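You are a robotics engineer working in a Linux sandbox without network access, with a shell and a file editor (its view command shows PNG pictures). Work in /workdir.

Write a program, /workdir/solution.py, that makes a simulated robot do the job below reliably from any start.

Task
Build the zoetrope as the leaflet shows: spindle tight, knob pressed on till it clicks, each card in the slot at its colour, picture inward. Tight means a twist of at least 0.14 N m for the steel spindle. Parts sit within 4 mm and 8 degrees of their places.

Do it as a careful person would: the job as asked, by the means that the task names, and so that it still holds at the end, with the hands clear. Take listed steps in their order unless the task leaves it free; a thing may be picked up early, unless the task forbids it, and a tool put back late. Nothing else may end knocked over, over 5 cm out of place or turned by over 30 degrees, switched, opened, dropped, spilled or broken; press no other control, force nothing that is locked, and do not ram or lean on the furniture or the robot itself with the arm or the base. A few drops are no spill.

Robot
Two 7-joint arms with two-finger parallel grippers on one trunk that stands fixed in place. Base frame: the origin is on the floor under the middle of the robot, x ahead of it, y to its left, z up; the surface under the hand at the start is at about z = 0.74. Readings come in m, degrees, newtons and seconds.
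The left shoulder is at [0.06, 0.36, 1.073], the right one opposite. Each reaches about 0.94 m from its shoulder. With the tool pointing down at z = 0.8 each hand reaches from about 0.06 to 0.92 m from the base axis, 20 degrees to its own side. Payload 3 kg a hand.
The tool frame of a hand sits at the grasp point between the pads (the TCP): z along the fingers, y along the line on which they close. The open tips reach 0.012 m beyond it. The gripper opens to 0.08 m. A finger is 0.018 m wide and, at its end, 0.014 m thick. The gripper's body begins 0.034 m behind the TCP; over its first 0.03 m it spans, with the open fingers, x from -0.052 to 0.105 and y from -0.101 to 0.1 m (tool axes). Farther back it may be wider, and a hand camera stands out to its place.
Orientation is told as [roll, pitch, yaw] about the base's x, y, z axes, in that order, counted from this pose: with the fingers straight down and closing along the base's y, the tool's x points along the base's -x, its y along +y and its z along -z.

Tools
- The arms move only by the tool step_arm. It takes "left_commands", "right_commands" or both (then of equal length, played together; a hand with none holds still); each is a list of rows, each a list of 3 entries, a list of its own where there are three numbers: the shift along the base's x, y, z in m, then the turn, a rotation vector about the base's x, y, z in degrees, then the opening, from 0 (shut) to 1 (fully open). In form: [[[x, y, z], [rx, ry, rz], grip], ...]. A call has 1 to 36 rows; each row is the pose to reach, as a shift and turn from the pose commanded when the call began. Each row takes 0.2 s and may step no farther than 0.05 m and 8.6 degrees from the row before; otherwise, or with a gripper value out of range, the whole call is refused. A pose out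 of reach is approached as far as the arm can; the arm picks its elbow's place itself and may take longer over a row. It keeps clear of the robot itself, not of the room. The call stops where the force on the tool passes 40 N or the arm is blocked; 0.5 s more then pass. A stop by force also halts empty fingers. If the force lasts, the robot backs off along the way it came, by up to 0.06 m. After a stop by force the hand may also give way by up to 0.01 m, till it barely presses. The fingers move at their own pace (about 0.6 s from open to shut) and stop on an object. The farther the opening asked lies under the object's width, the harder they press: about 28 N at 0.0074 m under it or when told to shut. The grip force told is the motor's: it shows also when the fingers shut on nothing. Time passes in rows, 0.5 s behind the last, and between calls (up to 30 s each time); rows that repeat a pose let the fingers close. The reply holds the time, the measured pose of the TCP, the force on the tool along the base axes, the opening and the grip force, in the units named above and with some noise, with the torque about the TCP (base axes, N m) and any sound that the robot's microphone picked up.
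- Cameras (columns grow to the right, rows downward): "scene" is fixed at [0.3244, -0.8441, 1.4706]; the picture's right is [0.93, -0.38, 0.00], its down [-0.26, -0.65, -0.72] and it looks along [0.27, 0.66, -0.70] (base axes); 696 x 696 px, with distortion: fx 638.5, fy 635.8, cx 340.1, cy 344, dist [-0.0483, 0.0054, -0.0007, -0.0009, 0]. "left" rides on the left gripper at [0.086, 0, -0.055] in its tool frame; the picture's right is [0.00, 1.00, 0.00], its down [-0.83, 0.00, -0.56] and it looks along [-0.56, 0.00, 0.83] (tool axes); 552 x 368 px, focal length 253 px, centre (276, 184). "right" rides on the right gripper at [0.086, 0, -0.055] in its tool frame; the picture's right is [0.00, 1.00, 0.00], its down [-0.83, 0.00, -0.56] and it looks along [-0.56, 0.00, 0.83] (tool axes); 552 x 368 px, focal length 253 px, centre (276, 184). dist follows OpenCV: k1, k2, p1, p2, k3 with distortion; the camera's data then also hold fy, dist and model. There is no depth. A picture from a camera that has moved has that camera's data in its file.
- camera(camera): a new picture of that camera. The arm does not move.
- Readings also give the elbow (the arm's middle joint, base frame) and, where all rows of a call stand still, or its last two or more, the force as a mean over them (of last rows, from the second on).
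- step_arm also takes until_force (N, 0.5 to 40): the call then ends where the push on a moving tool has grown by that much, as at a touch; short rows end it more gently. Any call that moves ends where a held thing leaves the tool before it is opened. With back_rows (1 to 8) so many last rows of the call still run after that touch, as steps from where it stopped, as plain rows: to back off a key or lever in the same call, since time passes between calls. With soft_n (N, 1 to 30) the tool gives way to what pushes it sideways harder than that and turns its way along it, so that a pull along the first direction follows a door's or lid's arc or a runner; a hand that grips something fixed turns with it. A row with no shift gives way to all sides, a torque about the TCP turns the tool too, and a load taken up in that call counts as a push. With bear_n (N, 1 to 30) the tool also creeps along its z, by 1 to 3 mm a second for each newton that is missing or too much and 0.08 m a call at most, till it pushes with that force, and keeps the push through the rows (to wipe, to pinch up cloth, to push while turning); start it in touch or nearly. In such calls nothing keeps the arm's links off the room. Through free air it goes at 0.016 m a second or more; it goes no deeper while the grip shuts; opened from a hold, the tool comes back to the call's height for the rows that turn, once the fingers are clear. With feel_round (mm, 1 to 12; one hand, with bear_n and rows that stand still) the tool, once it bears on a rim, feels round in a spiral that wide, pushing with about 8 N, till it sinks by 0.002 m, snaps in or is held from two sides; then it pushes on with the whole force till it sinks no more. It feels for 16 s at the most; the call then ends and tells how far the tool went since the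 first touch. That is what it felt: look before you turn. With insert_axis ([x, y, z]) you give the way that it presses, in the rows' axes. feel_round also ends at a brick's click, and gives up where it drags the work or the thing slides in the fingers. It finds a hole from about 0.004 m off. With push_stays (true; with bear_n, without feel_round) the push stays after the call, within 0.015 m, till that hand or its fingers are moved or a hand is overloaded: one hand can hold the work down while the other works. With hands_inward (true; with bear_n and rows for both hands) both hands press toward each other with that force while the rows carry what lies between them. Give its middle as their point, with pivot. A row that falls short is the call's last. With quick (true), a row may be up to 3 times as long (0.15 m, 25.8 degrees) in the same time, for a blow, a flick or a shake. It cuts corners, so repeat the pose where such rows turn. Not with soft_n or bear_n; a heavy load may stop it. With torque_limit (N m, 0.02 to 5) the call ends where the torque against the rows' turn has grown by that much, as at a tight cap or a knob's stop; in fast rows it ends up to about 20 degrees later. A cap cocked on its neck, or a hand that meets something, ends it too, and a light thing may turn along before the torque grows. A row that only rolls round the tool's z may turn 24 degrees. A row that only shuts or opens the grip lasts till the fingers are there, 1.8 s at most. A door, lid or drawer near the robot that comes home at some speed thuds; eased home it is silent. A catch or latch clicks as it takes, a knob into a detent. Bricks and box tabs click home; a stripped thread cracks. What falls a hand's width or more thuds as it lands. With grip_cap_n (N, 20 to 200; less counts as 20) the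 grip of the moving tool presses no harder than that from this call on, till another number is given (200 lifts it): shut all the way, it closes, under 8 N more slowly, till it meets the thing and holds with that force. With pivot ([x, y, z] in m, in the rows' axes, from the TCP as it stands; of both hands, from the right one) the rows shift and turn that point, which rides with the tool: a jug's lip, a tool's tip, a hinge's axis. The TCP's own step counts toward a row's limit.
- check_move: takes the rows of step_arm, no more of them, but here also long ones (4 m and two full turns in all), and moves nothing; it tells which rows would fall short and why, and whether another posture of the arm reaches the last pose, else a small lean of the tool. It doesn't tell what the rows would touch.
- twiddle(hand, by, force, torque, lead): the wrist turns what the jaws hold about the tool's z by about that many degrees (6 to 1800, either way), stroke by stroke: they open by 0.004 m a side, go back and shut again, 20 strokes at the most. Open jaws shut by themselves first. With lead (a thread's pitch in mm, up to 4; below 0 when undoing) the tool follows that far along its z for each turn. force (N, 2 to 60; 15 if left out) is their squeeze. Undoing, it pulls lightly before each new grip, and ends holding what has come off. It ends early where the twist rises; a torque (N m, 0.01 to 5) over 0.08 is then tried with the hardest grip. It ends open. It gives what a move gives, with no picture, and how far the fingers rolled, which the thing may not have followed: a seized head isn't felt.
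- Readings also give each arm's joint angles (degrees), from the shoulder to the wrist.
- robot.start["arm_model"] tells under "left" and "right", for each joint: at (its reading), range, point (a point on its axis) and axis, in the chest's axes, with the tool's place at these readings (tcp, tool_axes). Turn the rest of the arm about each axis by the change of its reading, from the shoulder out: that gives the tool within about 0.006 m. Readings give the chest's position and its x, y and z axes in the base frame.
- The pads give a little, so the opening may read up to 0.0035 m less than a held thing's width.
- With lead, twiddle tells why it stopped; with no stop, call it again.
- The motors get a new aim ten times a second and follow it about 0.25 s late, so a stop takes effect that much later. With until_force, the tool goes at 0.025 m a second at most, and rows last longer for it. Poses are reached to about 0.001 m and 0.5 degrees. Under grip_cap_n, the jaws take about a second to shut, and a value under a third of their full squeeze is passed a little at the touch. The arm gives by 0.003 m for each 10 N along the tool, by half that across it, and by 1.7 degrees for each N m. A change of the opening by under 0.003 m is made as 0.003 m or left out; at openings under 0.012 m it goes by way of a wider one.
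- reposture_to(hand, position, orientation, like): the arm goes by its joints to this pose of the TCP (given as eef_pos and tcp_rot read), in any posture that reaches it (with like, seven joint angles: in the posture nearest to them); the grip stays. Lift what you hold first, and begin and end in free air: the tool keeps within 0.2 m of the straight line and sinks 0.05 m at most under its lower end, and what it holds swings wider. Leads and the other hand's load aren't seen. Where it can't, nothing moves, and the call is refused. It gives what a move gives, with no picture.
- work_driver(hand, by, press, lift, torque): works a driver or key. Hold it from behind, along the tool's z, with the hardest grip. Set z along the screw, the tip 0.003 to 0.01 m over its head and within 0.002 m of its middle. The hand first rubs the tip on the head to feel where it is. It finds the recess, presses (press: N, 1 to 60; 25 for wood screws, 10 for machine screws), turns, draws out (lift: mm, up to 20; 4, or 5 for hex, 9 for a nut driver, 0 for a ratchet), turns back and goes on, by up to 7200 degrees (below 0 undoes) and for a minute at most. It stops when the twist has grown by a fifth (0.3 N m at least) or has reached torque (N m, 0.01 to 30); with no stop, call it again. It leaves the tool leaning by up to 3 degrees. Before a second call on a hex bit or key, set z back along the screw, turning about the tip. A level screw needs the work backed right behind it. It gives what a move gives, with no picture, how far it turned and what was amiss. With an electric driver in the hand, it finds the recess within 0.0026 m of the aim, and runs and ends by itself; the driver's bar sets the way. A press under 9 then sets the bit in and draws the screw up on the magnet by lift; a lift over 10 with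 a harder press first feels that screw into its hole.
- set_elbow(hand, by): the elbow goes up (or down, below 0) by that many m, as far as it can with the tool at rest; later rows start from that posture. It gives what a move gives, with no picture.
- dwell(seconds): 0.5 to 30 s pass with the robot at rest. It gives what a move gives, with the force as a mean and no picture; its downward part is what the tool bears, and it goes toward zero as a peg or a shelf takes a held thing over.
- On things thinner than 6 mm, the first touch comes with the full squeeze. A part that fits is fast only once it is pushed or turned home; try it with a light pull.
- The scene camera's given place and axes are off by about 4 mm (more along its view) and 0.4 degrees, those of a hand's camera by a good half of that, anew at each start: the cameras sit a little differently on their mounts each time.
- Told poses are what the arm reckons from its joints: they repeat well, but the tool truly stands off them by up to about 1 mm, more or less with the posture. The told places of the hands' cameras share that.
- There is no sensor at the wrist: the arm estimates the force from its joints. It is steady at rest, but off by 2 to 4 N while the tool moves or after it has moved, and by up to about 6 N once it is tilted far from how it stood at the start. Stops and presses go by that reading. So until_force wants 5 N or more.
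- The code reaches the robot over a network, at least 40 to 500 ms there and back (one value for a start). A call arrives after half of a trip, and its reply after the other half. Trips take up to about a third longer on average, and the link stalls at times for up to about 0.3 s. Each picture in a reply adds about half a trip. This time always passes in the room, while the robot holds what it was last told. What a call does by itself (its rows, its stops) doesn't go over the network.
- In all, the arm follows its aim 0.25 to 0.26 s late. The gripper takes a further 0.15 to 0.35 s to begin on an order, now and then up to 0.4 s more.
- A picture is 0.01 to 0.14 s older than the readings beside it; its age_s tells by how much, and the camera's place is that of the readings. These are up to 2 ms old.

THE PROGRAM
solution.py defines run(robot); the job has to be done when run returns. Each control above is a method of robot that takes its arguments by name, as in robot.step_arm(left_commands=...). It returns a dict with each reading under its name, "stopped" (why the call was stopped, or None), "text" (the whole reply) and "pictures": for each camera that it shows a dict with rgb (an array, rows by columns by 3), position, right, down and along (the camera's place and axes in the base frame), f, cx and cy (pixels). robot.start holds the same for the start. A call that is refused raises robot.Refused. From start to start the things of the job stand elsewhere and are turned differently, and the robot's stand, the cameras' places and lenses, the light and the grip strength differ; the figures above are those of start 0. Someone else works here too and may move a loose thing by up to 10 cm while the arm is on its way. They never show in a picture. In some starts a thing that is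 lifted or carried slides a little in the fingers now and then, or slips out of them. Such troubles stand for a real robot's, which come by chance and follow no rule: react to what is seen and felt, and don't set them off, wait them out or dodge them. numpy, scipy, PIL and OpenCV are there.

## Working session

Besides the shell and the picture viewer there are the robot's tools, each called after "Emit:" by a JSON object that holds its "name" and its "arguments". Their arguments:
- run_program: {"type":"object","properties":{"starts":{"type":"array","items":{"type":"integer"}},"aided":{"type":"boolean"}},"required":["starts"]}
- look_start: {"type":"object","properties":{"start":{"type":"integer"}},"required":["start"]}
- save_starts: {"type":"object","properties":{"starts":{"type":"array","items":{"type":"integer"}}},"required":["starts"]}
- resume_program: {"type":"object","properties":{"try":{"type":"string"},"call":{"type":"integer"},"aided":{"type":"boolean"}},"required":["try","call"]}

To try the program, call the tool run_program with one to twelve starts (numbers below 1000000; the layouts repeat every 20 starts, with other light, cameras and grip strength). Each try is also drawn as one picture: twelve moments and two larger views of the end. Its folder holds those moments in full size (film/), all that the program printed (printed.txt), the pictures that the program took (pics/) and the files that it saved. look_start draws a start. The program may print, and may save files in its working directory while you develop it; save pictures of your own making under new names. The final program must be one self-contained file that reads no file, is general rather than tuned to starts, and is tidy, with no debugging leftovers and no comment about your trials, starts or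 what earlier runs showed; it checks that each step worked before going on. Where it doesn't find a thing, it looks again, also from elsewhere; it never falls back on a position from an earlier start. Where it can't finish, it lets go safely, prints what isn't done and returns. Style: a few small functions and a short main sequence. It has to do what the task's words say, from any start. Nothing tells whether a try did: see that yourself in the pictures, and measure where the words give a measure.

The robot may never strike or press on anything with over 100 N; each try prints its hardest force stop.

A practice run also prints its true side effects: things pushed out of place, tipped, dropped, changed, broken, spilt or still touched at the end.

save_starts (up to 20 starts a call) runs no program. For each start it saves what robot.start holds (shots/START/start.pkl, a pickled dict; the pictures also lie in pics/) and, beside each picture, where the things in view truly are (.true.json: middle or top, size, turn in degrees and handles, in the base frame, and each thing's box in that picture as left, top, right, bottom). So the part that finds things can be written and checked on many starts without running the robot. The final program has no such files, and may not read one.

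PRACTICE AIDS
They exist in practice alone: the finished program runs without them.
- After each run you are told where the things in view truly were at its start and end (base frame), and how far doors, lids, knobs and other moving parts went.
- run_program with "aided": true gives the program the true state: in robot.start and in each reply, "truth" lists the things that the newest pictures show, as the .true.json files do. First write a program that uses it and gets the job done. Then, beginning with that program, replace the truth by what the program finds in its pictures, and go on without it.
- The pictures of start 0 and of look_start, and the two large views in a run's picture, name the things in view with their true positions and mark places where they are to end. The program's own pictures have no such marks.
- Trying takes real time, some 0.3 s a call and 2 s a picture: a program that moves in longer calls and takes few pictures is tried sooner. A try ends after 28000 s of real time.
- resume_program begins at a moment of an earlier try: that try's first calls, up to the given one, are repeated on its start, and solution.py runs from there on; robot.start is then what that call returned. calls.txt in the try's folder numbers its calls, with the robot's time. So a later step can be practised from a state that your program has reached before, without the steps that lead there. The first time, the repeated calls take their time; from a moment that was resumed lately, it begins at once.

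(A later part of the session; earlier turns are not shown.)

View /workdir/v/a.png

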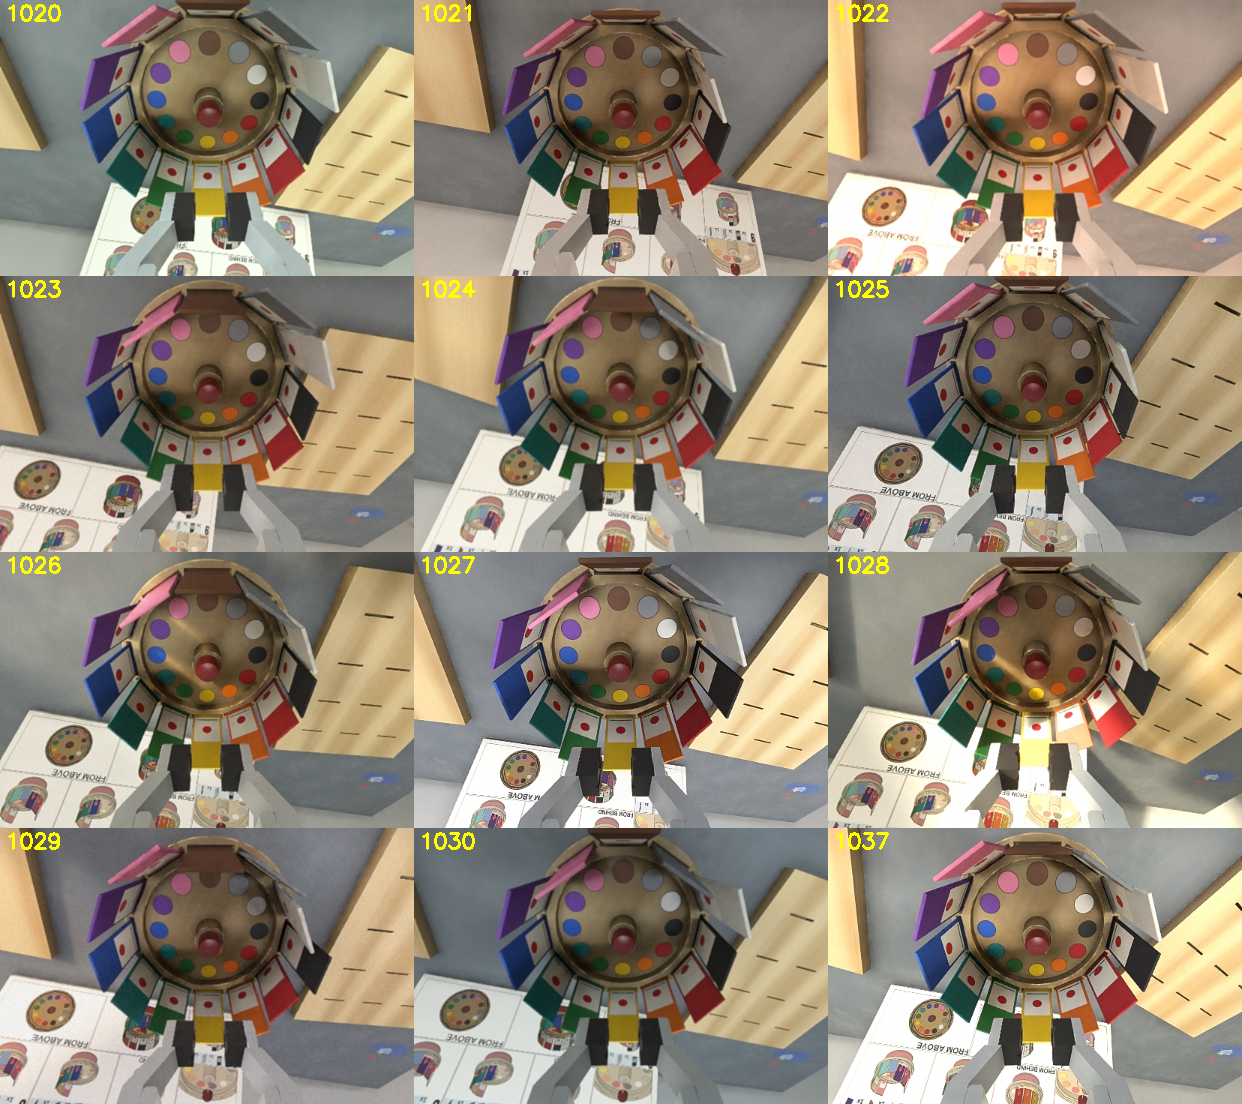

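View /workdir/runs/053_start1024/film.png

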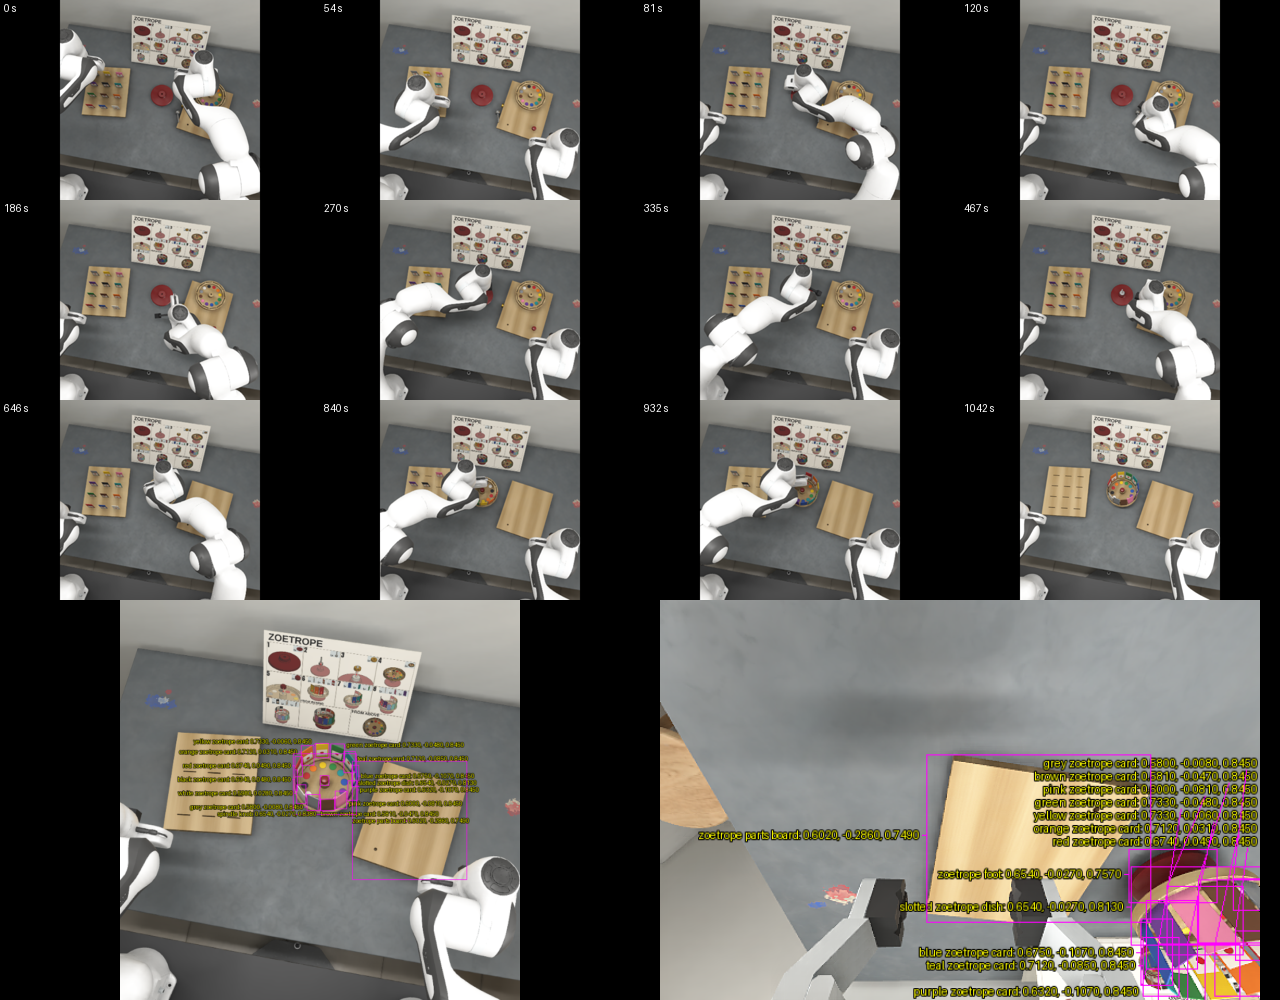

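Emit:
{"name": "run_program", "arguments": {"starts": [1031,1032,1033,1034,1035,1036,1038,1039,1041,1044,1046,1050]}}

```text
start 1031: the program ran to its end; ended at 872 s after 457 calls; force stops 0; side effects: none; picture: runs/054_start1031/film.png
truly, at the start (base frame, m): zoetrope foot middle [0.681, -0.129, 0.757], turned 122.0 degrees; brass bearing ring middle [0.547, -0.281, 0.763], turned 138.0 degrees; red zoetrope card middle [0.573, 0.318, 0.788], turned -98.0 degrees; orange zoetrope card middle [0.618, 0.167, 0.788], turned -98.0 degrees; yellow zoetrope card middle [0.759, 0.219, 0.788], turned -98.0 degrees; green zoetrope card middle [0.638, 0.309, 0.788], turned -98.0 degrees; teal zoetrope card middle [0.683, 0.157, 0.788], turned -98.0 degrees; blue zoetrope card middle [0.563, 0.247, 0.788], turned -98.0 degrees; purple zoetrope card middle [0.704, 0.3, 0.788], turned -98.0 degrees; pink zoetrope card middle [0.749, 0.148, 0.788], turned -98.0 degrees; brown zoetrope card middle [0.628, 0.238, 0.788], turned -98.0 degrees; grey zoetrope card middle [0.769, 0.291, 0.788], turned -98.0 degrees; white zoetrope card middle [0.553, 0.176, 0.788], turned -98.0 degrees; black zoetrope card middle [0.694, 0.229, 0.788], turned -98.0 degrees; slotted zoetrope dish middle [0.741, -0.453, 0.773], turned -53.0 degrees; steel spindle middle [0.542, -0.326, 0.786], turned -93.0 degrees
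truly, at the end (base frame, m): zoetrope foot middle [0.608, -0.049, 0.757], turned 120.0 degrees; red zoetrope card middle [0.627, 0.03, 0.845], turned -14.0 degrees; orange zoetrope card middle [0.665, 0.01, 0.845], turned -44.0 degrees; yellow zoetrope card middle [0.687, -0.026, 0.845], turned -74.0 degrees; green zoetrope card middle [0.681, -0.067, 0.845], turned -104.0 degrees; teal zoetrope card middle [0.667, -0.106, 0.845], turned -134.0 degrees; blue zoetrope card middle [0.631, -0.128, 0.845], turned -164.0 degrees; purple zoetrope card middle [0.588, -0.129, 0.845], turned 166.0 degrees; pink zoetrope card middle [0.555, -0.104, 0.845], turned 136.0 degrees; brown zoetrope card middle [0.529, -0.072, 0.845], turned 106.0 degrees; grey zoetrope card middle [0.528, -0.029, 0.845], turned 76.0 degrees; white zoetrope card middle [0.548, 0.007, 0.845], turned 46.0 degrees; black zoetrope card middle [0.587, 0.026, 0.845], turned 16.0 degrees; slotted zoetrope dish middle [0.608, -0.049, 0.813], turned -14.0 degrees; spindle knob middle [0.608, -0.049, 0.838], turned -140.0 degrees; zoetrope parts board middle [0.65, -0.402, 0.749], turned -93.0 degrees
The zoetrope is built.

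start 1032: the program ran to its end; ended at 767 s after 443 calls; force stops 0; side effects: none; picture: runs/054_start1032/film.png
truly, at the start (base frame, m): zoetrope foot middle [0.567, 0.014, 0.757], turned 155.0 degrees; brass bearing ring middle [0.438, -0.396, 0.763], turned -16.0 degrees; red zoetrope card middle [0.508, 0.367, 0.788], turned -91.0 degrees; orange zoetrope card middle [0.571, 0.221, 0.788], turned -91.0 degrees; yellow zoetrope card middle [0.705, 0.29, 0.788], turned -91.0 degrees; green zoetrope card middle [0.574, 0.365, 0.788], turned -91.0 degrees; teal zoetrope card middle [0.637, 0.22, 0.788], turned -91.0 degrees; blue zoetrope card middle [0.507, 0.295, 0.788], turned -91.0 degrees; purple zoetrope card middle [0.64, 0.364, 0.788], turned -91.0 degrees; pink zoetrope card middle [0.703, 0.218, 0.788], turned -91.0 degrees; brown zoetrope card middle [0.573, 0.293, 0.788], turned -91.0 degrees; grey zoetrope card middle [0.706, 0.362, 0.788], turned -91.0 degrees; white zoetrope card middle [0.505, 0.223, 0.788], turned -91.0 degrees; black zoetrope card middle [0.639, 0.292, 0.788], turned -91.0 degrees; slotted zoetrope dish middle [0.697, -0.282, 0.773], turned -6.0 degrees; steel spindle middle [0.525, -0.237, 0.786], turned -107.0 degrees
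truly, at the end (base frame, m): zoetrope foot middle [0.568, 0.014, 0.757], turned 154.0 degrees; red zoetrope card middle [0.589, 0.094, 0.845], turned -14.0 degrees; orange zoetrope card middle [0.626, 0.073, 0.845], turned -44.0 degrees; yellow zoetrope card middle [0.641, 0.035, 0.845], turned -74.0 degrees; green zoetrope card middle [0.648, -0.006, 0.845], turned -104.0 degrees; teal zoetrope card middle [0.623, -0.039, 0.845], turned -134.0 degrees; blue zoetrope card middle [0.59, -0.065, 0.845], turned -164.0 degrees; purple zoetrope card middle [0.548, -0.066, 0.845], turned 166.0 degrees; pink zoetrope card middle [0.511, -0.045, 0.845], turned 136.0 degrees; brown zoetrope card middle [0.489, -0.008, 0.845], turned 106.0 degrees; grey zoetrope card middle [0.489, 0.034, 0.845], turned 76.0 degrees; white zoetrope card middle [0.511, 0.07, 0.845], turned 45.0 degrees; black zoetrope card middle [0.547, 0.092, 0.845], turned 16.0 degrees; slotted zoetrope dish middle [0.568, 0.014, 0.813], turned -14.0 degrees; spindle knob middle [0.568, 0.014, 0.838], turned -56.0 degrees; zoetrope parts board middle [0.612, -0.336, 0.749], turned -107.0 degrees
The zoetrope is built.

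start 1033: the program ran to its end; ended at 1622 s after 902 calls; force stops 1, the hardest at 40 N; side effects: none; picture: runs/054_start1033/film.png
truly, at the start (base frame, m): zoetrope foot middle [0.596, 0.009, 0.757], turned 24.0 degrees; brass bearing ring middle [0.752, -0.396, 0.763], turned -40.0 degrees; red zoetrope card middle [0.511, 0.369, 0.788], turned -94.0 degrees; orange zoetrope card middle [0.568, 0.221, 0.788], turned -94.0 degrees; yellow zoetrope card middle [0.704, 0.284, 0.788], turned -94.0 degrees; green zoetrope card middle [0.577, 0.364, 0.788], turned -94.0 degrees; teal zoetrope card middle [0.634, 0.216, 0.788], turned -94.0 degrees; blue zoetrope card middle [0.507, 0.297, 0.788], turned -94.0 degrees; purple zoetrope card middle [0.643, 0.36, 0.788], turned -94.0 degrees; pink zoetrope card middle [0.7, 0.212, 0.788], turned -94.0 degrees; brown zoetrope card middle [0.573, 0.293, 0.788], turned -94.0 degrees; grey zoetrope card middle [0.709, 0.356, 0.788], turned -94.0 degrees; white zoetrope card middle [0.502, 0.225, 0.788], turned -94.0 degrees; black zoetrope card middle [0.638, 0.288, 0.788], turned -94.0 degrees; slotted zoetrope dish middle [0.662, -0.281, 0.773], turned 165.0 degrees; steel spindle middle [0.532, -0.286, 0.786], turned -106.0 degrees
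truly, at the end (base frame, m): zoetrope foot middle [0.594, 0.01, 0.757], turned 23.0 degrees; red zoetrope card middle [0.616, 0.085, 0.845], turned -16.0 degrees; orange zoetrope card middle [0.653, 0.067, 0.845], turned -46.0 degrees; yellow zoetrope card middle [0.668, 0.028, 0.845], turned -76.0 degrees; green zoetrope card middle [0.673, -0.013, 0.845], turned -106.0 degrees; teal zoetrope card middle [0.647, -0.045, 0.845], turned -136.0 degrees; blue zoetrope card middle [0.615, -0.07, 0.845], turned -166.0 degrees; purple zoetrope card middle [0.572, -0.07, 0.845], turned 164.0 degrees; pink zoetrope card middle [0.535, -0.048, 0.845], turned 134.0 degrees; brown zoetrope card middle [0.515, -0.011, 0.845], turned 104.0 degrees; grey zoetrope card middle [0.451, 0.295, 0.755], turned -93.0 degrees; white zoetrope card middle [0.539, 0.066, 0.845], turned 44.0 degrees; black zoetrope card middle [0.576, 0.085, 0.845], turned 14.0 degrees; slotted zoetrope dish middle [0.594, 0.01, 0.813], turned -16.0 degrees; spindle knob middle [0.594, 0.01, 0.838], turned 70.0 degrees; zoetrope parts board middle [0.621, -0.385, 0.749], turned -106.0 degrees
tightening: the spindle does not feel tight
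ring: the ring is no longer where it was
ring: the ring is not in its place
grey: the left arm stopped in row 10 (left hand): the held thing left the tool; the commanded pose is now the measured one
grey: the grey card is not in its slot
grey: the fallen card is not to be got at
grey: the right arm stopped in row 16 (left hand): the force on the tool passed its limit at 40 N (the readings are from after the stop) (hand on the other arm); the commanded pose is now the measured one
grey: the grey card is not in its slot
grey: the right arm does not reach
grey: the grey card is not in its slot
grey: the right arm does not reach
grey: the grey card is not in its slot
grey: the right arm does not reach
grey: the grey card is not in its slot
grey: the right arm does not reach
grey: the grey card is not in its slot
grey: the right arm does not reach
grey: the grey card is not in its slot
grey: the right arm does not reach
grey: the grey card is not in its slot
grey: the right arm does not reach
grey: the grey card is not in its slot
grey: the right arm does not reach
grey: the grey card is not in its slot
grey: the right arm does not reach
grey: the grey card is not in its slot
grey: the right arm does not reach
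grey: the grey card is not in its slot
grey: the right arm does not reach
grey: the grey card is not in its slot
Not done: grey

start 1034: the program ran to its end; ended at 838 s after 481 calls; force stops 0; side effects: none; picture: runs/054_start1034/film.png
truly, at the start (base frame, m): zoetrope foot middle [0.593, -0.072, 0.757], turned -38.0 degrees; brass bearing ring middle [0.556, -0.321, 0.752], turned -14.0 degrees; red zoetrope card middle [0.535, 0.269, 0.788], turned -98.0 degrees; orange zoetrope card middle [0.581, 0.118, 0.788], turned -98.0 degrees; yellow zoetrope card middle [0.722, 0.171, 0.788], turned -98.0 degrees; green zoetrope card middle [0.601, 0.26, 0.788], turned -98.0 degrees; teal zoetrope card middle [0.647, 0.109, 0.788], turned -98.0 degrees; blue zoetrope card middle [0.526, 0.198, 0.788], turned -98.0 degrees; purple zoetrope card middle [0.666, 0.251, 0.788], turned -98.0 degrees; pink zoetrope card middle [0.712, 0.1, 0.788], turned -98.0 degrees; brown zoetrope card middle [0.591, 0.189, 0.788], turned -98.0 degrees; grey zoetrope card middle [0.731, 0.243, 0.788], turned -98.0 degrees; white zoetrope card middle [0.516, 0.126, 0.788], turned -98.0 degrees; black zoetrope card middle [0.656, 0.18, 0.788], turned -98.0 degrees; slotted zoetrope dish middle [0.703, -0.531, 0.773], turned 21.0 degrees; steel spindle middle [0.535, -0.378, 0.786], turned -105.0 degrees
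truly, at the end (base frame, m): zoetrope foot middle [0.593, -0.071, 0.757], turned -39.0 degrees; red zoetrope card middle [0.614, 0.008, 0.845], turned -14.0 degrees; orange zoetrope card middle [0.651, -0.013, 0.845], turned -44.0 degrees; yellow zoetrope card middle [0.673, -0.049, 0.845], turned -74.0 degrees; green zoetrope card middle [0.673, -0.091, 0.845], turned -104.0 degrees; teal zoetrope card middle [0.652, -0.129, 0.845], turned -134.0 degrees; blue zoetrope card middle [0.616, -0.15, 0.845], turned -164.0 degrees; purple zoetrope card middle [0.574, -0.151, 0.845], turned 166.0 degrees; pink zoetrope card middle [0.536, -0.13, 0.845], turned 136.0 degrees; brown zoetrope card middle [0.521, -0.092, 0.845], turned 106.0 degrees; grey zoetrope card middle [0.517, -0.052, 0.845], turned 76.0 degrees; white zoetrope card middle [0.534, -0.014, 0.845], turned 46.0 degrees; black zoetrope card middle [0.572, 0.004, 0.845], turned 15.0 degrees; slotted zoetrope dish middle [0.593, -0.071, 0.813], turned -14.0 degrees; spindle knob middle [0.593, -0.071, 0.838], turned 34.0 degrees; zoetrope parts board middle [0.626, -0.475, 0.749], turned -105.0 degrees
ring: the ring is no longer where it was
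ring: the ring is not in its place
The zoetrope is built.

start 1035: the program ran to its end; ended at 2261 s after 1158 calls; force stops 4, the hardest at 40 N; side effects: none; picture: runs/054_start1035/film.png
truly, at the start (base frame, m): zoetrope foot middle [0.698, -0.007, 0.757], turned -137.0 degrees; brass bearing ring middle [0.45, -0.472, 0.745], turned -159.0 degrees; red zoetrope card middle [0.537, 0.422, 0.788], turned -84.0 degrees; orange zoetrope card middle [0.617, 0.285, 0.788], turned -84.0 degrees; yellow zoetrope card middle [0.741, 0.37, 0.788], turned -84.0 degrees; green zoetrope card middle [0.603, 0.429, 0.788], turned -84.0 degrees; teal zoetrope card middle [0.682, 0.292, 0.788], turned -84.0 degrees; blue zoetrope card middle [0.544, 0.35, 0.788], turned -84.0 degrees; purple zoetrope card middle [0.669, 0.435, 0.788], turned -84.0 degrees; pink zoetrope card middle [0.748, 0.298, 0.788], turned -84.0 degrees; brown zoetrope card middle [0.61, 0.357, 0.788], turned -84.0 degrees; grey zoetrope card middle [0.734, 0.441, 0.788], turned -84.0 degrees; white zoetrope card middle [0.551, 0.279, 0.788], turned -84.0 degrees; black zoetrope card middle [0.676, 0.363, 0.788], turned -84.0 degrees; slotted zoetrope dish middle [0.665, -0.289, 0.773], turned 75.0 degrees; steel spindle middle [0.489, -0.253, 0.786], turned -89.0 degrees
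truly, at the end (base frame, m): zoetrope foot middle [0.64, 0.01, 0.757], turned -139.0 degrees; red zoetrope card middle [0.661, 0.089, 0.845], turned -15.0 degrees; orange zoetrope card middle [0.698, 0.068, 0.845], turned -45.0 degrees; yellow zoetrope card middle [0.719, 0.032, 0.845], turned -75.0 degrees; green zoetrope card middle [0.719, -0.011, 0.845], turned -105.0 degrees; teal zoetrope card middle [0.696, -0.046, 0.845], turned -135.0 degrees; blue zoetrope card middle [0.661, -0.069, 0.845], turned -165.0 degrees; purple zoetrope card middle [0.619, -0.069, 0.845], turned 165.0 degrees; pink zoetrope card middle [0.582, -0.049, 0.845], turned 135.0 degrees; brown zoetrope card middle [0.499, 0.299, 0.757], turned -100.0 degrees; grey zoetrope card middle [0.566, 0.029, 0.845], turned 75.0 degrees; white zoetrope card middle [0.584, 0.065, 0.845], turned 45.0 degrees; black zoetrope card middle [0.618, 0.089, 0.845], turned 15.0 degrees; slotted zoetrope dish middle [0.64, 0.01, 0.813], turned -15.0 degrees; zoetrope parts board middle [0.602, -0.322, 0.749], turned -89.0 degrees; zoetrope card board middle [0.65, 0.361, 0.749], turned -84.0 degrees
spindle: the right arm stopped in row 6 (right hand): the held thing left the tool; the commanded pose is now the measured one
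spindle: the spindle is not in its place
red: the left arm stopped in row 6 (left hand): the held thing left the tool; the commanded pose is now the measured one
red: the red card is not in its slot
brown: the left arm stopped in row 10 (left hand): the held thing left the tool; the commanded pose is now the measured one
brown: the brown card is not in its slot
brown: the right arm does not reach
brown: the brown card is not in its slot
brown: the right arm does not reach
brown: the brown card is not in its slot
brown: the right arm does not reach
brown: the brown card is not in its slot
brown: the right arm does not reach
brown: the brown card is not in its slot
brown: the right arm does not reach
brown: the brown card is not in its slot
brown: the right arm does not reach
brown: the brown card is not in its slot
brown: the right arm does not reach
brown: the brown card is not in its slot
brown: the fingers missed the card
brown: the brown card is not in its slot
brown: the right arm does not reach
brown: the brown card is not in its slot
brown: the right arm does not reach
brown: the brown card is not in its slot
brown: the right arm stopped in row 18 (right hand): the force on the tool passed its limit at 40 N (the readings are from after the stop) (hand on the other arm); the commanded pose is now the measured one
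brown: the brown card is not in its slot
brown: the right arm stopped in row 18 (right hand): the force on the tool passed its limit at 40 N (the readings are from after the stop) (hand on the other arm); the commanded pose is now the measured one
brown: the brown card is not in its slot
brown: the right arm does not reach
brown: the brown card is not in its slot
brown: the right arm stopped in row 18 (right hand): the force on the tool passed its limit at 40 N (the readings are from after the stop) (hand on the other arm); the commanded pose is now the measured one
brown: the brown card is not in its slot
brown: the right arm does not reach
brown: the brown card is not in its slot
brown: the right arm does not reach
brown: the brown card is not in its slot
brown: the right arm stopped in row 18 (right hand): the force on the tool passed its limit at 40 N (the readings are from after the stop) (hand on the other arm); the commanded pose is now the measured one
brown: the brown card is not in its slot
Not done: brown

start 1036: the program ran to its end; ended at 775 s after 458 calls; force stops 0; side effects: none; picture: runs/054_start1036/film.png
truly, at the start (base frame, m): zoetrope foot middle [0.622, 0.034, 0.757], turned 25.0 degrees; brass bearing ring middle [0.557, -0.344, 0.763], turned 132.0 degrees; red zoetrope card middle [0.537, 0.405, 0.788], turned -84.0 degrees; orange zoetrope card middle [0.618, 0.268, 0.788], turned -84.0 degrees; yellow zoetrope card middle [0.741, 0.354, 0.788], turned -84.0 degrees; green zoetrope card middle [0.602, 0.412, 0.788], turned -84.0 degrees; teal zoetrope card middle [0.683, 0.275, 0.788], turned -84.0 degrees; blue zoetrope card middle [0.544, 0.333, 0.788], turned -84.0 degrees; purple zoetrope card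 middle [0.668, 0.419, 0.788], turned -84.0 degrees; pink zoetrope card middle [0.749, 0.282, 0.788], turned -84.0 degrees; brown zoetrope card middle [0.61, 0.34, 0.788], turned -84.0 degrees; grey zoetrope card middle [0.734, 0.425, 0.788], turned -84.0 degrees; white zoetrope card middle [0.552, 0.262, 0.788], turned -84.0 degrees; black zoetrope card middle [0.676, 0.347, 0.788], turned -84.0 degrees; slotted zoetrope dish middle [0.68, -0.376, 0.773], turned 67.0 degrees; steel spindle middle [0.529, -0.206, 0.786], turned -108.0 degrees
truly, at the end (base frame, m): zoetrope foot middle [0.625, 0.034, 0.757], turned 23.0 degrees; red zoetrope card middle [0.645, 0.108, 0.845], turned -15.0 degrees; orange zoetrope card middle [0.683, 0.092, 0.845], turned -45.0 degrees; yellow zoetrope card middle [0.705, 0.054, 0.845], turned -75.0 degrees; green zoetrope card middle [0.705, 0.012, 0.845], turned -105.0 degrees; teal zoetrope card middle [0.683, -0.025, 0.845], turned -135.0 degrees; blue zoetrope card middle [0.646, -0.044, 0.845], turned -165.0 degrees; purple zoetrope card middle [0.604, -0.046, 0.845], turned 165.0 degrees; pink zoetrope card middle [0.567, -0.025, 0.845], turned 135.0 degrees; brown zoetrope card middle [0.552, 0.013, 0.845], turned 105.0 degrees; grey zoetrope card middle [0.549, 0.054, 0.845], turned 75.0 degrees; white zoetrope card middle [0.571, 0.087, 0.845], turned 45.0 degrees; black zoetrope card middle [0.606, 0.108, 0.845], turned 15.0 degrees; slotted zoetrope dish middle [0.625, 0.033, 0.813], turned -15.0 degrees; spindle knob middle [0.625, 0.034, 0.838], turned -102.0 degrees; zoetrope parts board middle [0.614, -0.307, 0.749], turned -108.0 degrees
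The zoetrope is built.

start 1038: the program ran to its end; ended at 1354 s after 752 calls; force stops 0; side effects: none; picture: runs/054_start1038/film.png
truly, at the start (base frame, m): zoetrope foot middle [0.793, -0.006, 0.757], turned -127.0 degrees; brass bearing ring middle [0.63, -0.166, 0.763], turned 93.0 degrees; red zoetrope card middle [0.62, 0.454, 0.788], turned -96.0 degrees; orange zoetrope card middle [0.671, 0.304, 0.788], turned -96.0 degrees; yellow zoetrope card middle [0.81, 0.362, 0.788], turned -96.0 degrees; green zoetrope card middle [0.686, 0.447, 0.788], turned -96.0 degrees; teal zoetrope card middle [0.737, 0.297, 0.788], turned -96.0 degrees; blue zoetrope card middle [0.613, 0.382, 0.788], turned -96.0 degrees; purple zoetrope card middle [0.751, 0.44, 0.788], turned -96.0 degrees; pink zoetrope card middle [0.802, 0.29, 0.788], turned -96.0 degrees; brown zoetrope card middle [0.678, 0.375, 0.788], turned -96.0 degrees; grey zoetrope card middle [0.817, 0.434, 0.788], turned -96.0 degrees; white zoetrope card middle [0.605, 0.311, 0.788], turned -96.0 degrees; black zoetrope card middle [0.744, 0.369, 0.788], turned -96.0 degrees; slotted zoetrope dish middle [0.777, -0.334, 0.773], turned -119.0 degrees; steel spindle middle [0.581, -0.212, 0.786], turned -97.0 degrees
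truly, at the end (base frame, m): zoetrope foot middle [0.65, -0.043, 0.757], turned -127.0 degrees; red zoetrope card middle [0.668, 0.037, 0.845], turned -13.0 degrees; orange zoetrope card middle [0.701, 0.013, 0.845], turned -43.0 degrees; yellow zoetrope card middle [0.728, -0.018, 0.845], turned -73.0 degrees; green zoetrope card middle [0.73, -0.061, 0.845], turned -103.0 degrees; teal zoetrope card middle [0.711, -0.099, 0.845], turned -133.0 degrees; blue zoetrope card middle [0.674, -0.122, 0.845], turned -163.0 degrees; purple zoetrope card middle [0.632, -0.124, 0.845], turned 167.0 degrees; pink zoetrope card middle [0.598, -0.099, 0.845], turned 137.0 degrees; brown zoetrope card middle [0.578, -0.066, 0.845], turned 107.0 degrees; grey zoetrope card middle [0.57, -0.025, 0.845], turned 77.0 degrees; white zoetrope card middle [0.59, 0.012, 0.845], turned 47.0 degrees; black zoetrope card middle [0.443, 0.102, 0.741], turned 2.0 degrees; slotted zoetrope dish middle [0.65, -0.043, 0.813], turned -13.0 degrees; spindle knob middle [0.65, -0.043, 0.838], turned -62.0 degrees; zoetrope parts board middle [0.684, -0.294, 0.749], turned -97.0 degrees
black: the left arm stopped in row 19 (left hand): the held thing left the tool; the commanded pose is now the measured one
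black: the black card is not in its slot
black: the card is not to be found
black: the card is not to be found
black: the card is not to be found
Not done: black

start 1039: the program ran to its end; ended at 2695 s after 1306 calls; force stops 0; side effects: none; picture: runs/054_start1039/film.png
truly, at the start (base frame, m): zoetrope foot middle [0.586, 0.007, 0.757], turned 94.0 degrees; red zoetrope card middle [0.546, 0.4, 0.788], turned -91.0 degrees; orange zoetrope card middle [0.61, 0.255, 0.788], turned -91.0 degrees; yellow zoetrope card middle [0.743, 0.325, 0.788], turned -91.0 degrees; green zoetrope card middle [0.612, 0.399, 0.788], turned -91.0 degrees; teal zoetrope card middle [0.676, 0.254, 0.788], turned -91.0 degrees; blue zoetrope card middle [0.545, 0.328, 0.788], turned -91.0 degrees; purple zoetrope card middle [0.678, 0.398, 0.788], turned -91.0 degrees; pink zoetrope card middle [0.742, 0.253, 0.788], turned -91.0 degrees; brown zoetrope card middle [0.611, 0.327, 0.788], turned -91.0 degrees; grey zoetrope card middle [0.744, 0.397, 0.788], turned -91.0 degrees; white zoetrope card middle [0.544, 0.256, 0.788], turned -91.0 degrees; black zoetrope card middle [0.677, 0.326, 0.788], turned -91.0 degrees; slotted zoetrope dish middle [0.668, -0.173, 0.773], turned -2.0 degrees; spindle knob middle [0.662, -0.416, 0.749], turned -7.0 degrees; zoetrope parts board middle [0.631, -0.261, 0.749], turned -76.0 degrees
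truly, at the end (base frame, m): zoetrope foot middle [0.587, 0.007, 0.757], turned 94.0 degrees; red zoetrope card middle [0.607, 0.083, 0.845], turned -15.0 degrees; orange zoetrope card middle [0.645, 0.065, 0.845], turned -45.0 degrees; yellow zoetrope card middle [0.667, 0.028, 0.845], turned -75.0 degrees; green zoetrope card middle [0.667, -0.014, 0.845], turned -105.0 degrees; teal zoetrope card middle [0.469, 0.242, 0.751], turned -90.0 degrees; blue zoetrope card middle [0.609, -0.072, 0.845], turned -165.0 degrees; purple zoetrope card middle [0.566, -0.072, 0.845], turned 165.0 degrees; pink zoetrope card middle [0.529, -0.051, 0.845], turned 135.0 degrees; brown zoetrope card middle [0.492, 0.309, 0.756], turned -91.0 degrees; grey zoetrope card middle [0.508, 0.028, 0.845], turned 75.0 degrees; white zoetrope card middle [0.529, 0.065, 0.845], turned 45.0 degrees; black zoetrope card middle [0.566, 0.086, 0.845], turned 15.0 degrees; slotted zoetrope dish middle [0.587, 0.007, 0.813], turned -15.0 degrees; spindle knob middle [0.587, 0.007, 0.838], turned -160.0 degrees; zoetrope card board middle [0.651, 0.327, 0.749], turned -91.0 degrees
teal: the left arm stopped in row 4 (left hand): the held thing left the tool; the commanded pose is now the measured one
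teal: the teal card is not in its slot
teal: the fallen card is not to be got at
blue: the left arm stopped in row 15 (left hand): the held thing left the tool; the commanded pose is now the measured one
blue: the blue card is not in its slot
brown: the left arm stopped in row 8 (left hand): the held thing left the tool; the commanded pose is now the measured one
brown: the brown card is not in its slot
brown: the fallen card is not to be got at
teal: the right arm does not reach
teal: the right arm does not reach
teal: the right arm does not reach
teal: the right arm does not reach
teal: the right arm does not reach
teal: the right arm does not reach
teal: the right arm does not reach
teal: the right arm does not reach
teal: the right arm does not reach
teal: the right arm does not reach
teal: the right arm does not reach
teal: the right arm does not reach
brown: the right arm does not reach
brown: the right arm does not reach
brown: the right arm does not reach
brown: the right arm does not reach
brown: the right arm does not reach
brown: the right arm does not reach
brown: the right arm does not reach
brown: the right arm does not reach
brown: the right arm does not reach
brown: the right arm does not reach
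brown: the right arm does not reach
brown: the right arm does not reach
teal: the right arm does not reach
teal: the right arm does not reach
teal: the right arm does not reach
teal: the right arm does not reach
teal: the right arm does not reach
teal: the right arm does not reach
teal: the right arm does not reach
teal: the right arm does not reach
teal: the right arm does not reach
teal: the right arm does not reach
teal: the right arm does not reach
teal: the right arm does not reach
brown: the right arm does not reach
brown: the right arm does not reach
brown: the right arm does not reach
brown: the right arm does not reach
brown: the right arm does not reach
brown: the right arm does not reach
brown: the right arm does not reach
brown: the right arm does not reach
brown: the right arm does not reach
brown: the right arm does not reach
brown: the right arm does not reach
brown: the right arm does not reach
parking: the right arm does not reach
Not done: teal, brown

start 1041: the program ran to its end; ended at 2106 s after 1141 calls; force stops 0; side effects: none; picture: runs/054_start1041/film.png
truly, at the start (base frame, m): zoetrope foot middle [0.659, -0.01, 0.757], turned -41.0 degrees; brass bearing ring middle [0.525, -0.258, 0.763], turned -75.0 degrees; red zoetrope card middle [0.516, 0.434, 0.788], turned -89.0 degrees; orange zoetrope card middle [0.585, 0.291, 0.788], turned -89.0 degrees; yellow zoetrope card middle [0.715, 0.366, 0.788], turned -89.0 degrees; green zoetrope card middle [0.582, 0.435, 0.788], turned -89.0 degrees; teal zoetrope card middle [0.651, 0.293, 0.788], turned -89.0 degrees; blue zoetrope card middle [0.517, 0.362, 0.788], turned -89.0 degrees; purple zoetrope card middle [0.648, 0.437, 0.788], turned -89.0 degrees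; pink zoetrope card middle [0.717, 0.294, 0.788], turned -89.0 degrees; brown zoetrope card middle [0.583, 0.363, 0.788], turned -89.0 degrees; grey zoetrope card middle [0.714, 0.438, 0.788], turned -89.0 degrees; white zoetrope card middle [0.519, 0.29, 0.788], turned -89.0 degrees; black zoetrope card middle [0.649, 0.365, 0.788], turned -89.0 degrees; slotted zoetrope dish middle [0.657, -0.335, 0.773], turned 0.0 degrees; steel spindle middle [0.526, -0.148, 0.751], turned -24.0 degrees
truly, at the end (base frame, m): zoetrope foot middle [0.661, -0.011, 0.757], turned -42.0 degrees; red zoetrope card middle [0.564, 0.346, 0.794], turned -77.0 degrees; orange zoetrope card middle [0.718, 0.048, 0.845], turned -44.0 degrees; yellow zoetrope card middle [0.74, 0.011, 0.845], turned -74.0 degrees; green zoetrope card middle [0.74, -0.032, 0.845], turned -104.0 degrees; teal zoetrope card middle [0.72, -0.069, 0.845], turned -134.0 degrees; blue zoetrope card middle [0.684, -0.091, 0.845], turned -164.0 degrees; purple zoetrope card middle [0.641, -0.091, 0.845], turned 166.0 degrees; pink zoetrope card middle [0.604, -0.071, 0.845], turned 136.0 degrees; brown zoetrope card middle [0.587, 0.364, 0.788], turned -89.0 degrees; grey zoetrope card middle [0.587, 0.006, 0.845], turned 76.0 degrees; white zoetrope card middle [0.605, 0.042, 0.845], turned 46.0 degrees; black zoetrope card middle [0.639, 0.063, 0.845], turned 16.0 degrees; slotted zoetrope dish middle [0.661, -0.012, 0.813], turned -14.0 degrees; spindle knob middle [0.661, -0.011, 0.838], turned -47.0 degrees; zoetrope card board middle [0.624, 0.364, 0.749], turned -89.0 degrees
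spindle: the right arm stopped in row 9 (right hand): the held thing left the tool; the commanded pose is now the measured one
spindle: the spindle is not in its place
spindle: the right arm stopped in row 6 (right hand): the held thing left the tool; the commanded pose is now the measured one
spindle: the spindle is not in its place
knob: the knob is no longer where it was
knob: the knob is not in its place
red: the left arm stopped in row 11 (left hand): the held thing left the tool; the commanded pose is now the measured one
red: the red card is not in its slot
red: the red card is no longer where it was
red: the red card is not in its slot
red: the fallen card is not to be got at
brown: the brown card is no longer where it was
brown: the brown card is not in its slot
brown: the card is not to be found
red: the red card is no longer where it was
red: the red card is not in its slot
red: the red card is no longer where it was
red: the red card is not in its slot
red: the fallen card is not to be got at
brown: the fingers met something before the card
brown: the brown card is not in its slot
brown: the fingers met something before the card
brown: the brown card is not in its slot
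brown: the fingers met something before the card
brown: the brown card is not in its slot
brown: the fingers met something before the card
brown: the brown card is not in its slot
brown: the brown card is no longer where it was
brown: the brown card is not in its slot
brown: the card is not to be found
red: the red card is no longer where it was
red: the red card is not in its slot
red: the red card is no longer where it was
red: the red card is not in its slot
red: the fallen card is not to be got at
brown: the brown card is no longer where it was
brown: the brown card is not in its slot
brown: the left arm does not reach
brown: the brown card is not in its slot
brown: the left arm does not reach
brown: the brown card is not in its slot
brown: the brown card is no longer where it was
brown: the brown card is not in its slot
brown: the card is not to be found
Not done: red, brown

start 1044: the program ran to its end; ended at 912 s after 480 calls; force stops 0; side effects: none; picture: runs/054_start1044/film.png
truly, at the start (base frame, m): zoetrope foot middle [0.651, -0.027, 0.757], turned -175.0 degrees; brass bearing ring middle [0.609, -0.154, 0.752], turned 171.0 degrees; red zoetrope card middle [0.505, 0.355, 0.788], turned -83.0 degrees; orange zoetrope card middle [0.587, 0.219, 0.788], turned -83.0 degrees; yellow zoetrope card middle [0.71, 0.306, 0.788], turned -83.0 degrees; green zoetrope card middle [0.571, 0.362, 0.788], turned -83.0 degrees; teal zoetrope card middle [0.653, 0.227, 0.788], turned -83.0 degrees; blue zoetrope card middle [0.514, 0.283, 0.788], turned -83.0 degrees; purple zoetrope card middle [0.637, 0.37, 0.788], turned -83.0 degrees; pink zoetrope card middle [0.718, 0.234, 0.788], turned -83.0 degrees; brown zoetrope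 card middle [0.579, 0.291, 0.788], turned -83.0 degrees; grey zoetrope card middle [0.702, 0.377, 0.788], turned -83.0 degrees; white zoetrope card middle [0.522, 0.212, 0.788], turned -83.0 degrees; black zoetrope card middle [0.645, 0.298, 0.788], turned -83.0 degrees; slotted zoetrope dish middle [0.693, -0.302, 0.773], turned -106.0 degrees; steel spindle middle [0.541, -0.136, 0.758], turned 90.0 degrees
truly, at the end (base frame, m): zoetrope foot middle [0.652, -0.027, 0.757], turned -176.0 degrees; red zoetrope card middle [0.672, 0.048, 0.845], turned -15.0 degrees; orange zoetrope card middle [0.71, 0.031, 0.845], turned -45.0 degrees; yellow zoetrope card middle [0.731, -0.006, 0.845], turned -75.0 degrees; green zoetrope card middle [0.731, -0.049, 0.845], turned -105.0 degrees; teal zoetrope card middle [0.71, -0.085, 0.845], turned -135.0 degrees; blue zoetrope card middle [0.673, -0.107, 0.845], turned -165.0 degrees; purple zoetrope card middle [0.631, -0.104, 0.845], turned 165.0 degrees; pink zoetrope card middle [0.598, -0.081, 0.845], turned 135.0 degrees; brown zoetrope card middle [0.573, -0.049, 0.845], turned 105.0 degrees; grey zoetrope card middle [0.578, -0.008, 0.845], turned 75.0 degrees; white zoetrope card middle [0.597, 0.027, 0.845], turned 45.0 degrees; black zoetrope card middle [0.632, 0.049, 0.845], turned 15.0 degrees; slotted zoetrope dish middle [0.652, -0.027, 0.813], turned -15.0 degrees; spindle knob middle [0.652, -0.027, 0.838], turned -85.0 degrees; zoetrope parts board middle [0.602, -0.286, 0.749], turned -100.0 degrees
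The zoetrope is built.

start 1046: the program ran to its end; ended at 1042 s after 510 calls; force stops 0; side effects: none; picture: runs/054_start1046/film.png
truly, at the start (base frame, m): zoetrope foot middle [0.686, -0.081, 0.757], turned -35.0 degrees; brass bearing ring middle [0.697, -0.372, 0.763], turned 33.0 degrees; red zoetrope card middle [0.519, 0.318, 0.788], turned -81.0 degrees; orange zoetrope card middle [0.605, 0.185, 0.788], turned -81.0 degrees; yellow zoetrope card middle [0.725, 0.276, 0.788], turned -81.0 degrees; green zoetrope card middle [0.584, 0.328, 0.788], turned -81.0 degrees; teal zoetrope card middle [0.671, 0.195, 0.788], turned -81.0 degrees; blue zoetrope card middle [0.529, 0.246, 0.788], turned -81.0 degrees; purple zoetrope card middle [0.649, 0.337, 0.788], turned -81.0 degrees; pink zoetrope card middle [0.736, 0.205, 0.788], turned -81.0 degrees; brown zoetrope card middle [0.595, 0.256, 0.788], turned -81.0 degrees; grey zoetrope card middle [0.714, 0.347, 0.788], turned -81.0 degrees; white zoetrope card middle [0.54, 0.175, 0.788], turned -81.0 degrees; black zoetrope card middle [0.66, 0.266, 0.788], turned -81.0 degrees; slotted zoetrope dish middle [0.649, -0.499, 0.773], turned 67.0 degrees; steel spindle middle [0.488, -0.338, 0.786], turned -106.0 degrees
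truly, at the end (base frame, m): zoetrope foot middle [0.625, -0.021, 0.757], turned -37.0 degrees; red zoetrope card middle [0.645, 0.054, 0.845], turned -15.0 degrees; orange zoetrope card middle [0.683, 0.037, 0.845], turned -45.0 degrees; yellow zoetrope card middle [0.705, 0.0, 0.845], turned -75.0 degrees; green zoetrope card middle [0.705, -0.042, 0.845], turned -105.0 degrees; teal zoetrope card middle [0.684, -0.079, 0.845], turned -135.0 degrees; blue zoetrope card middle [0.647, -0.101, 0.845], turned -165.0 degrees; purple zoetrope card middle [0.604, -0.101, 0.845], turned 165.0 degrees; pink zoetrope card middle [0.567, -0.079, 0.845], turned 135.0 degrees; brown zoetrope card middle [0.546, -0.043, 0.845], turned 105.0 degrees; grey zoetrope card middle [0.546, 0.0, 0.845], turned 75.0 degrees; white zoetrope card middle [0.567, 0.036, 0.845], turned 45.0 degrees; black zoetrope card middle [0.605, 0.058, 0.845], turned 15.0 degrees; slotted zoetrope dish middle [0.626, -0.021, 0.813], turned -15.0 degrees; spindle knob middle [0.625, -0.021, 0.838], turned -103.0 degrees; zoetrope parts board middle [0.577, -0.436, 0.749], turned -106.0 degrees
foot: the right arm stopped in row 4 (right hand): the held thing left the tool; the commanded pose is now the measured one
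The zoetrope is built.

start 1050: the program ran to its end; ended at 151 s after 76 calls; force stops 0; side effects: none; picture: runs/054_start1050/film.png
truly, at the start (base frame, m): zoetrope foot middle [0.726, 0.037, 0.757], turned 54.0 degrees; brass bearing ring middle [0.487, -0.411, 0.752], turned -90.0 degrees; red zoetrope card middle [0.602, 0.404, 0.788], turned -91.0 degrees; orange zoetrope card middle [0.665, 0.259, 0.788], turned -91.0 degrees; yellow zoetrope card middle [0.798, 0.328, 0.788], turned -91.0 degrees; green zoetrope card middle [0.668, 0.403, 0.788], turned -91.0 degrees; teal zoetrope card middle [0.731, 0.257, 0.788], turned -91.0 degrees; blue zoetrope card middle [0.6, 0.332, 0.788], turned -91.0 degrees; purple zoetrope card middle [0.734, 0.401, 0.788], turned -91.0 degrees; pink zoetrope card middle [0.797, 0.256, 0.788], turned -91.0 degrees; brown zoetrope card middle [0.666, 0.331, 0.788], turned -91.0 degrees; grey zoetrope card middle [0.8, 0.399, 0.788], turned -91.0 degrees; white zoetrope card middle [0.599, 0.26, 0.788], turned -91.0 degrees; black zoetrope card middle [0.732, 0.329, 0.788], turned -91.0 degrees; slotted zoetrope dish middle [0.662, -0.259, 0.773], turned 89.0 degrees; steel spindle middle [0.532, -0.292, 0.786], turned -89.0 degrees
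truly, at the end (base frame, m): zoetrope foot middle [0.732, 0.07, 0.757], turned 55.0 degrees; brass bearing ring middle [0.487, -0.411, 0.752], turned -90.0 degrees; red zoetrope card middle [0.602, 0.404, 0.788], turned -91.0 degrees; orange zoetrope card middle [0.665, 0.259, 0.788], turned -91.0 degrees; yellow zoetrope card middle [0.798, 0.328, 0.788], turned -91.0 degrees; green zoetrope card middle [0.668, 0.403, 0.788], turned -91.0 degrees; teal zoetrope card middle [0.731, 0.257, 0.788], turned -91.0 degrees; blue zoetrope card middle [0.6, 0.332, 0.788], turned -91.0 degrees; purple zoetrope card middle [0.734, 0.401, 0.788], turned -91.0 degrees; pink zoetrope card middle [0.797, 0.256, 0.788], turned -91.0 degrees; brown zoetrope card middle [0.666, 0.331, 0.788], turned -91.0 degrees; grey zoetrope card middle [0.8, 0.399, 0.788], turned -91.0 degrees; white zoetrope card middle [0.599, 0.26, 0.788], turned -91.0 degrees; black zoetrope card middle [0.732, 0.329, 0.788], turned -91.0 degrees; slotted zoetrope dish middle [0.662, -0.259, 0.773], turned 89.0 degrees; steel spindle middle [0.532, -0.292, 0.786], turned -89.0 degrees
right camera: the pictures of the foot disagree
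right camera: the right arm does not reach
right camera: the right arm does not reach
right camera: the right arm does not reach
right camera: the right arm does not reach
right camera: the right arm does not reach
Not done: right camera, left camera, spindle, screwing, tightening, ring, dish, knob, click, red, orange, yellow, green, teal, blue, purple, pink, brown, grey, white, black
```

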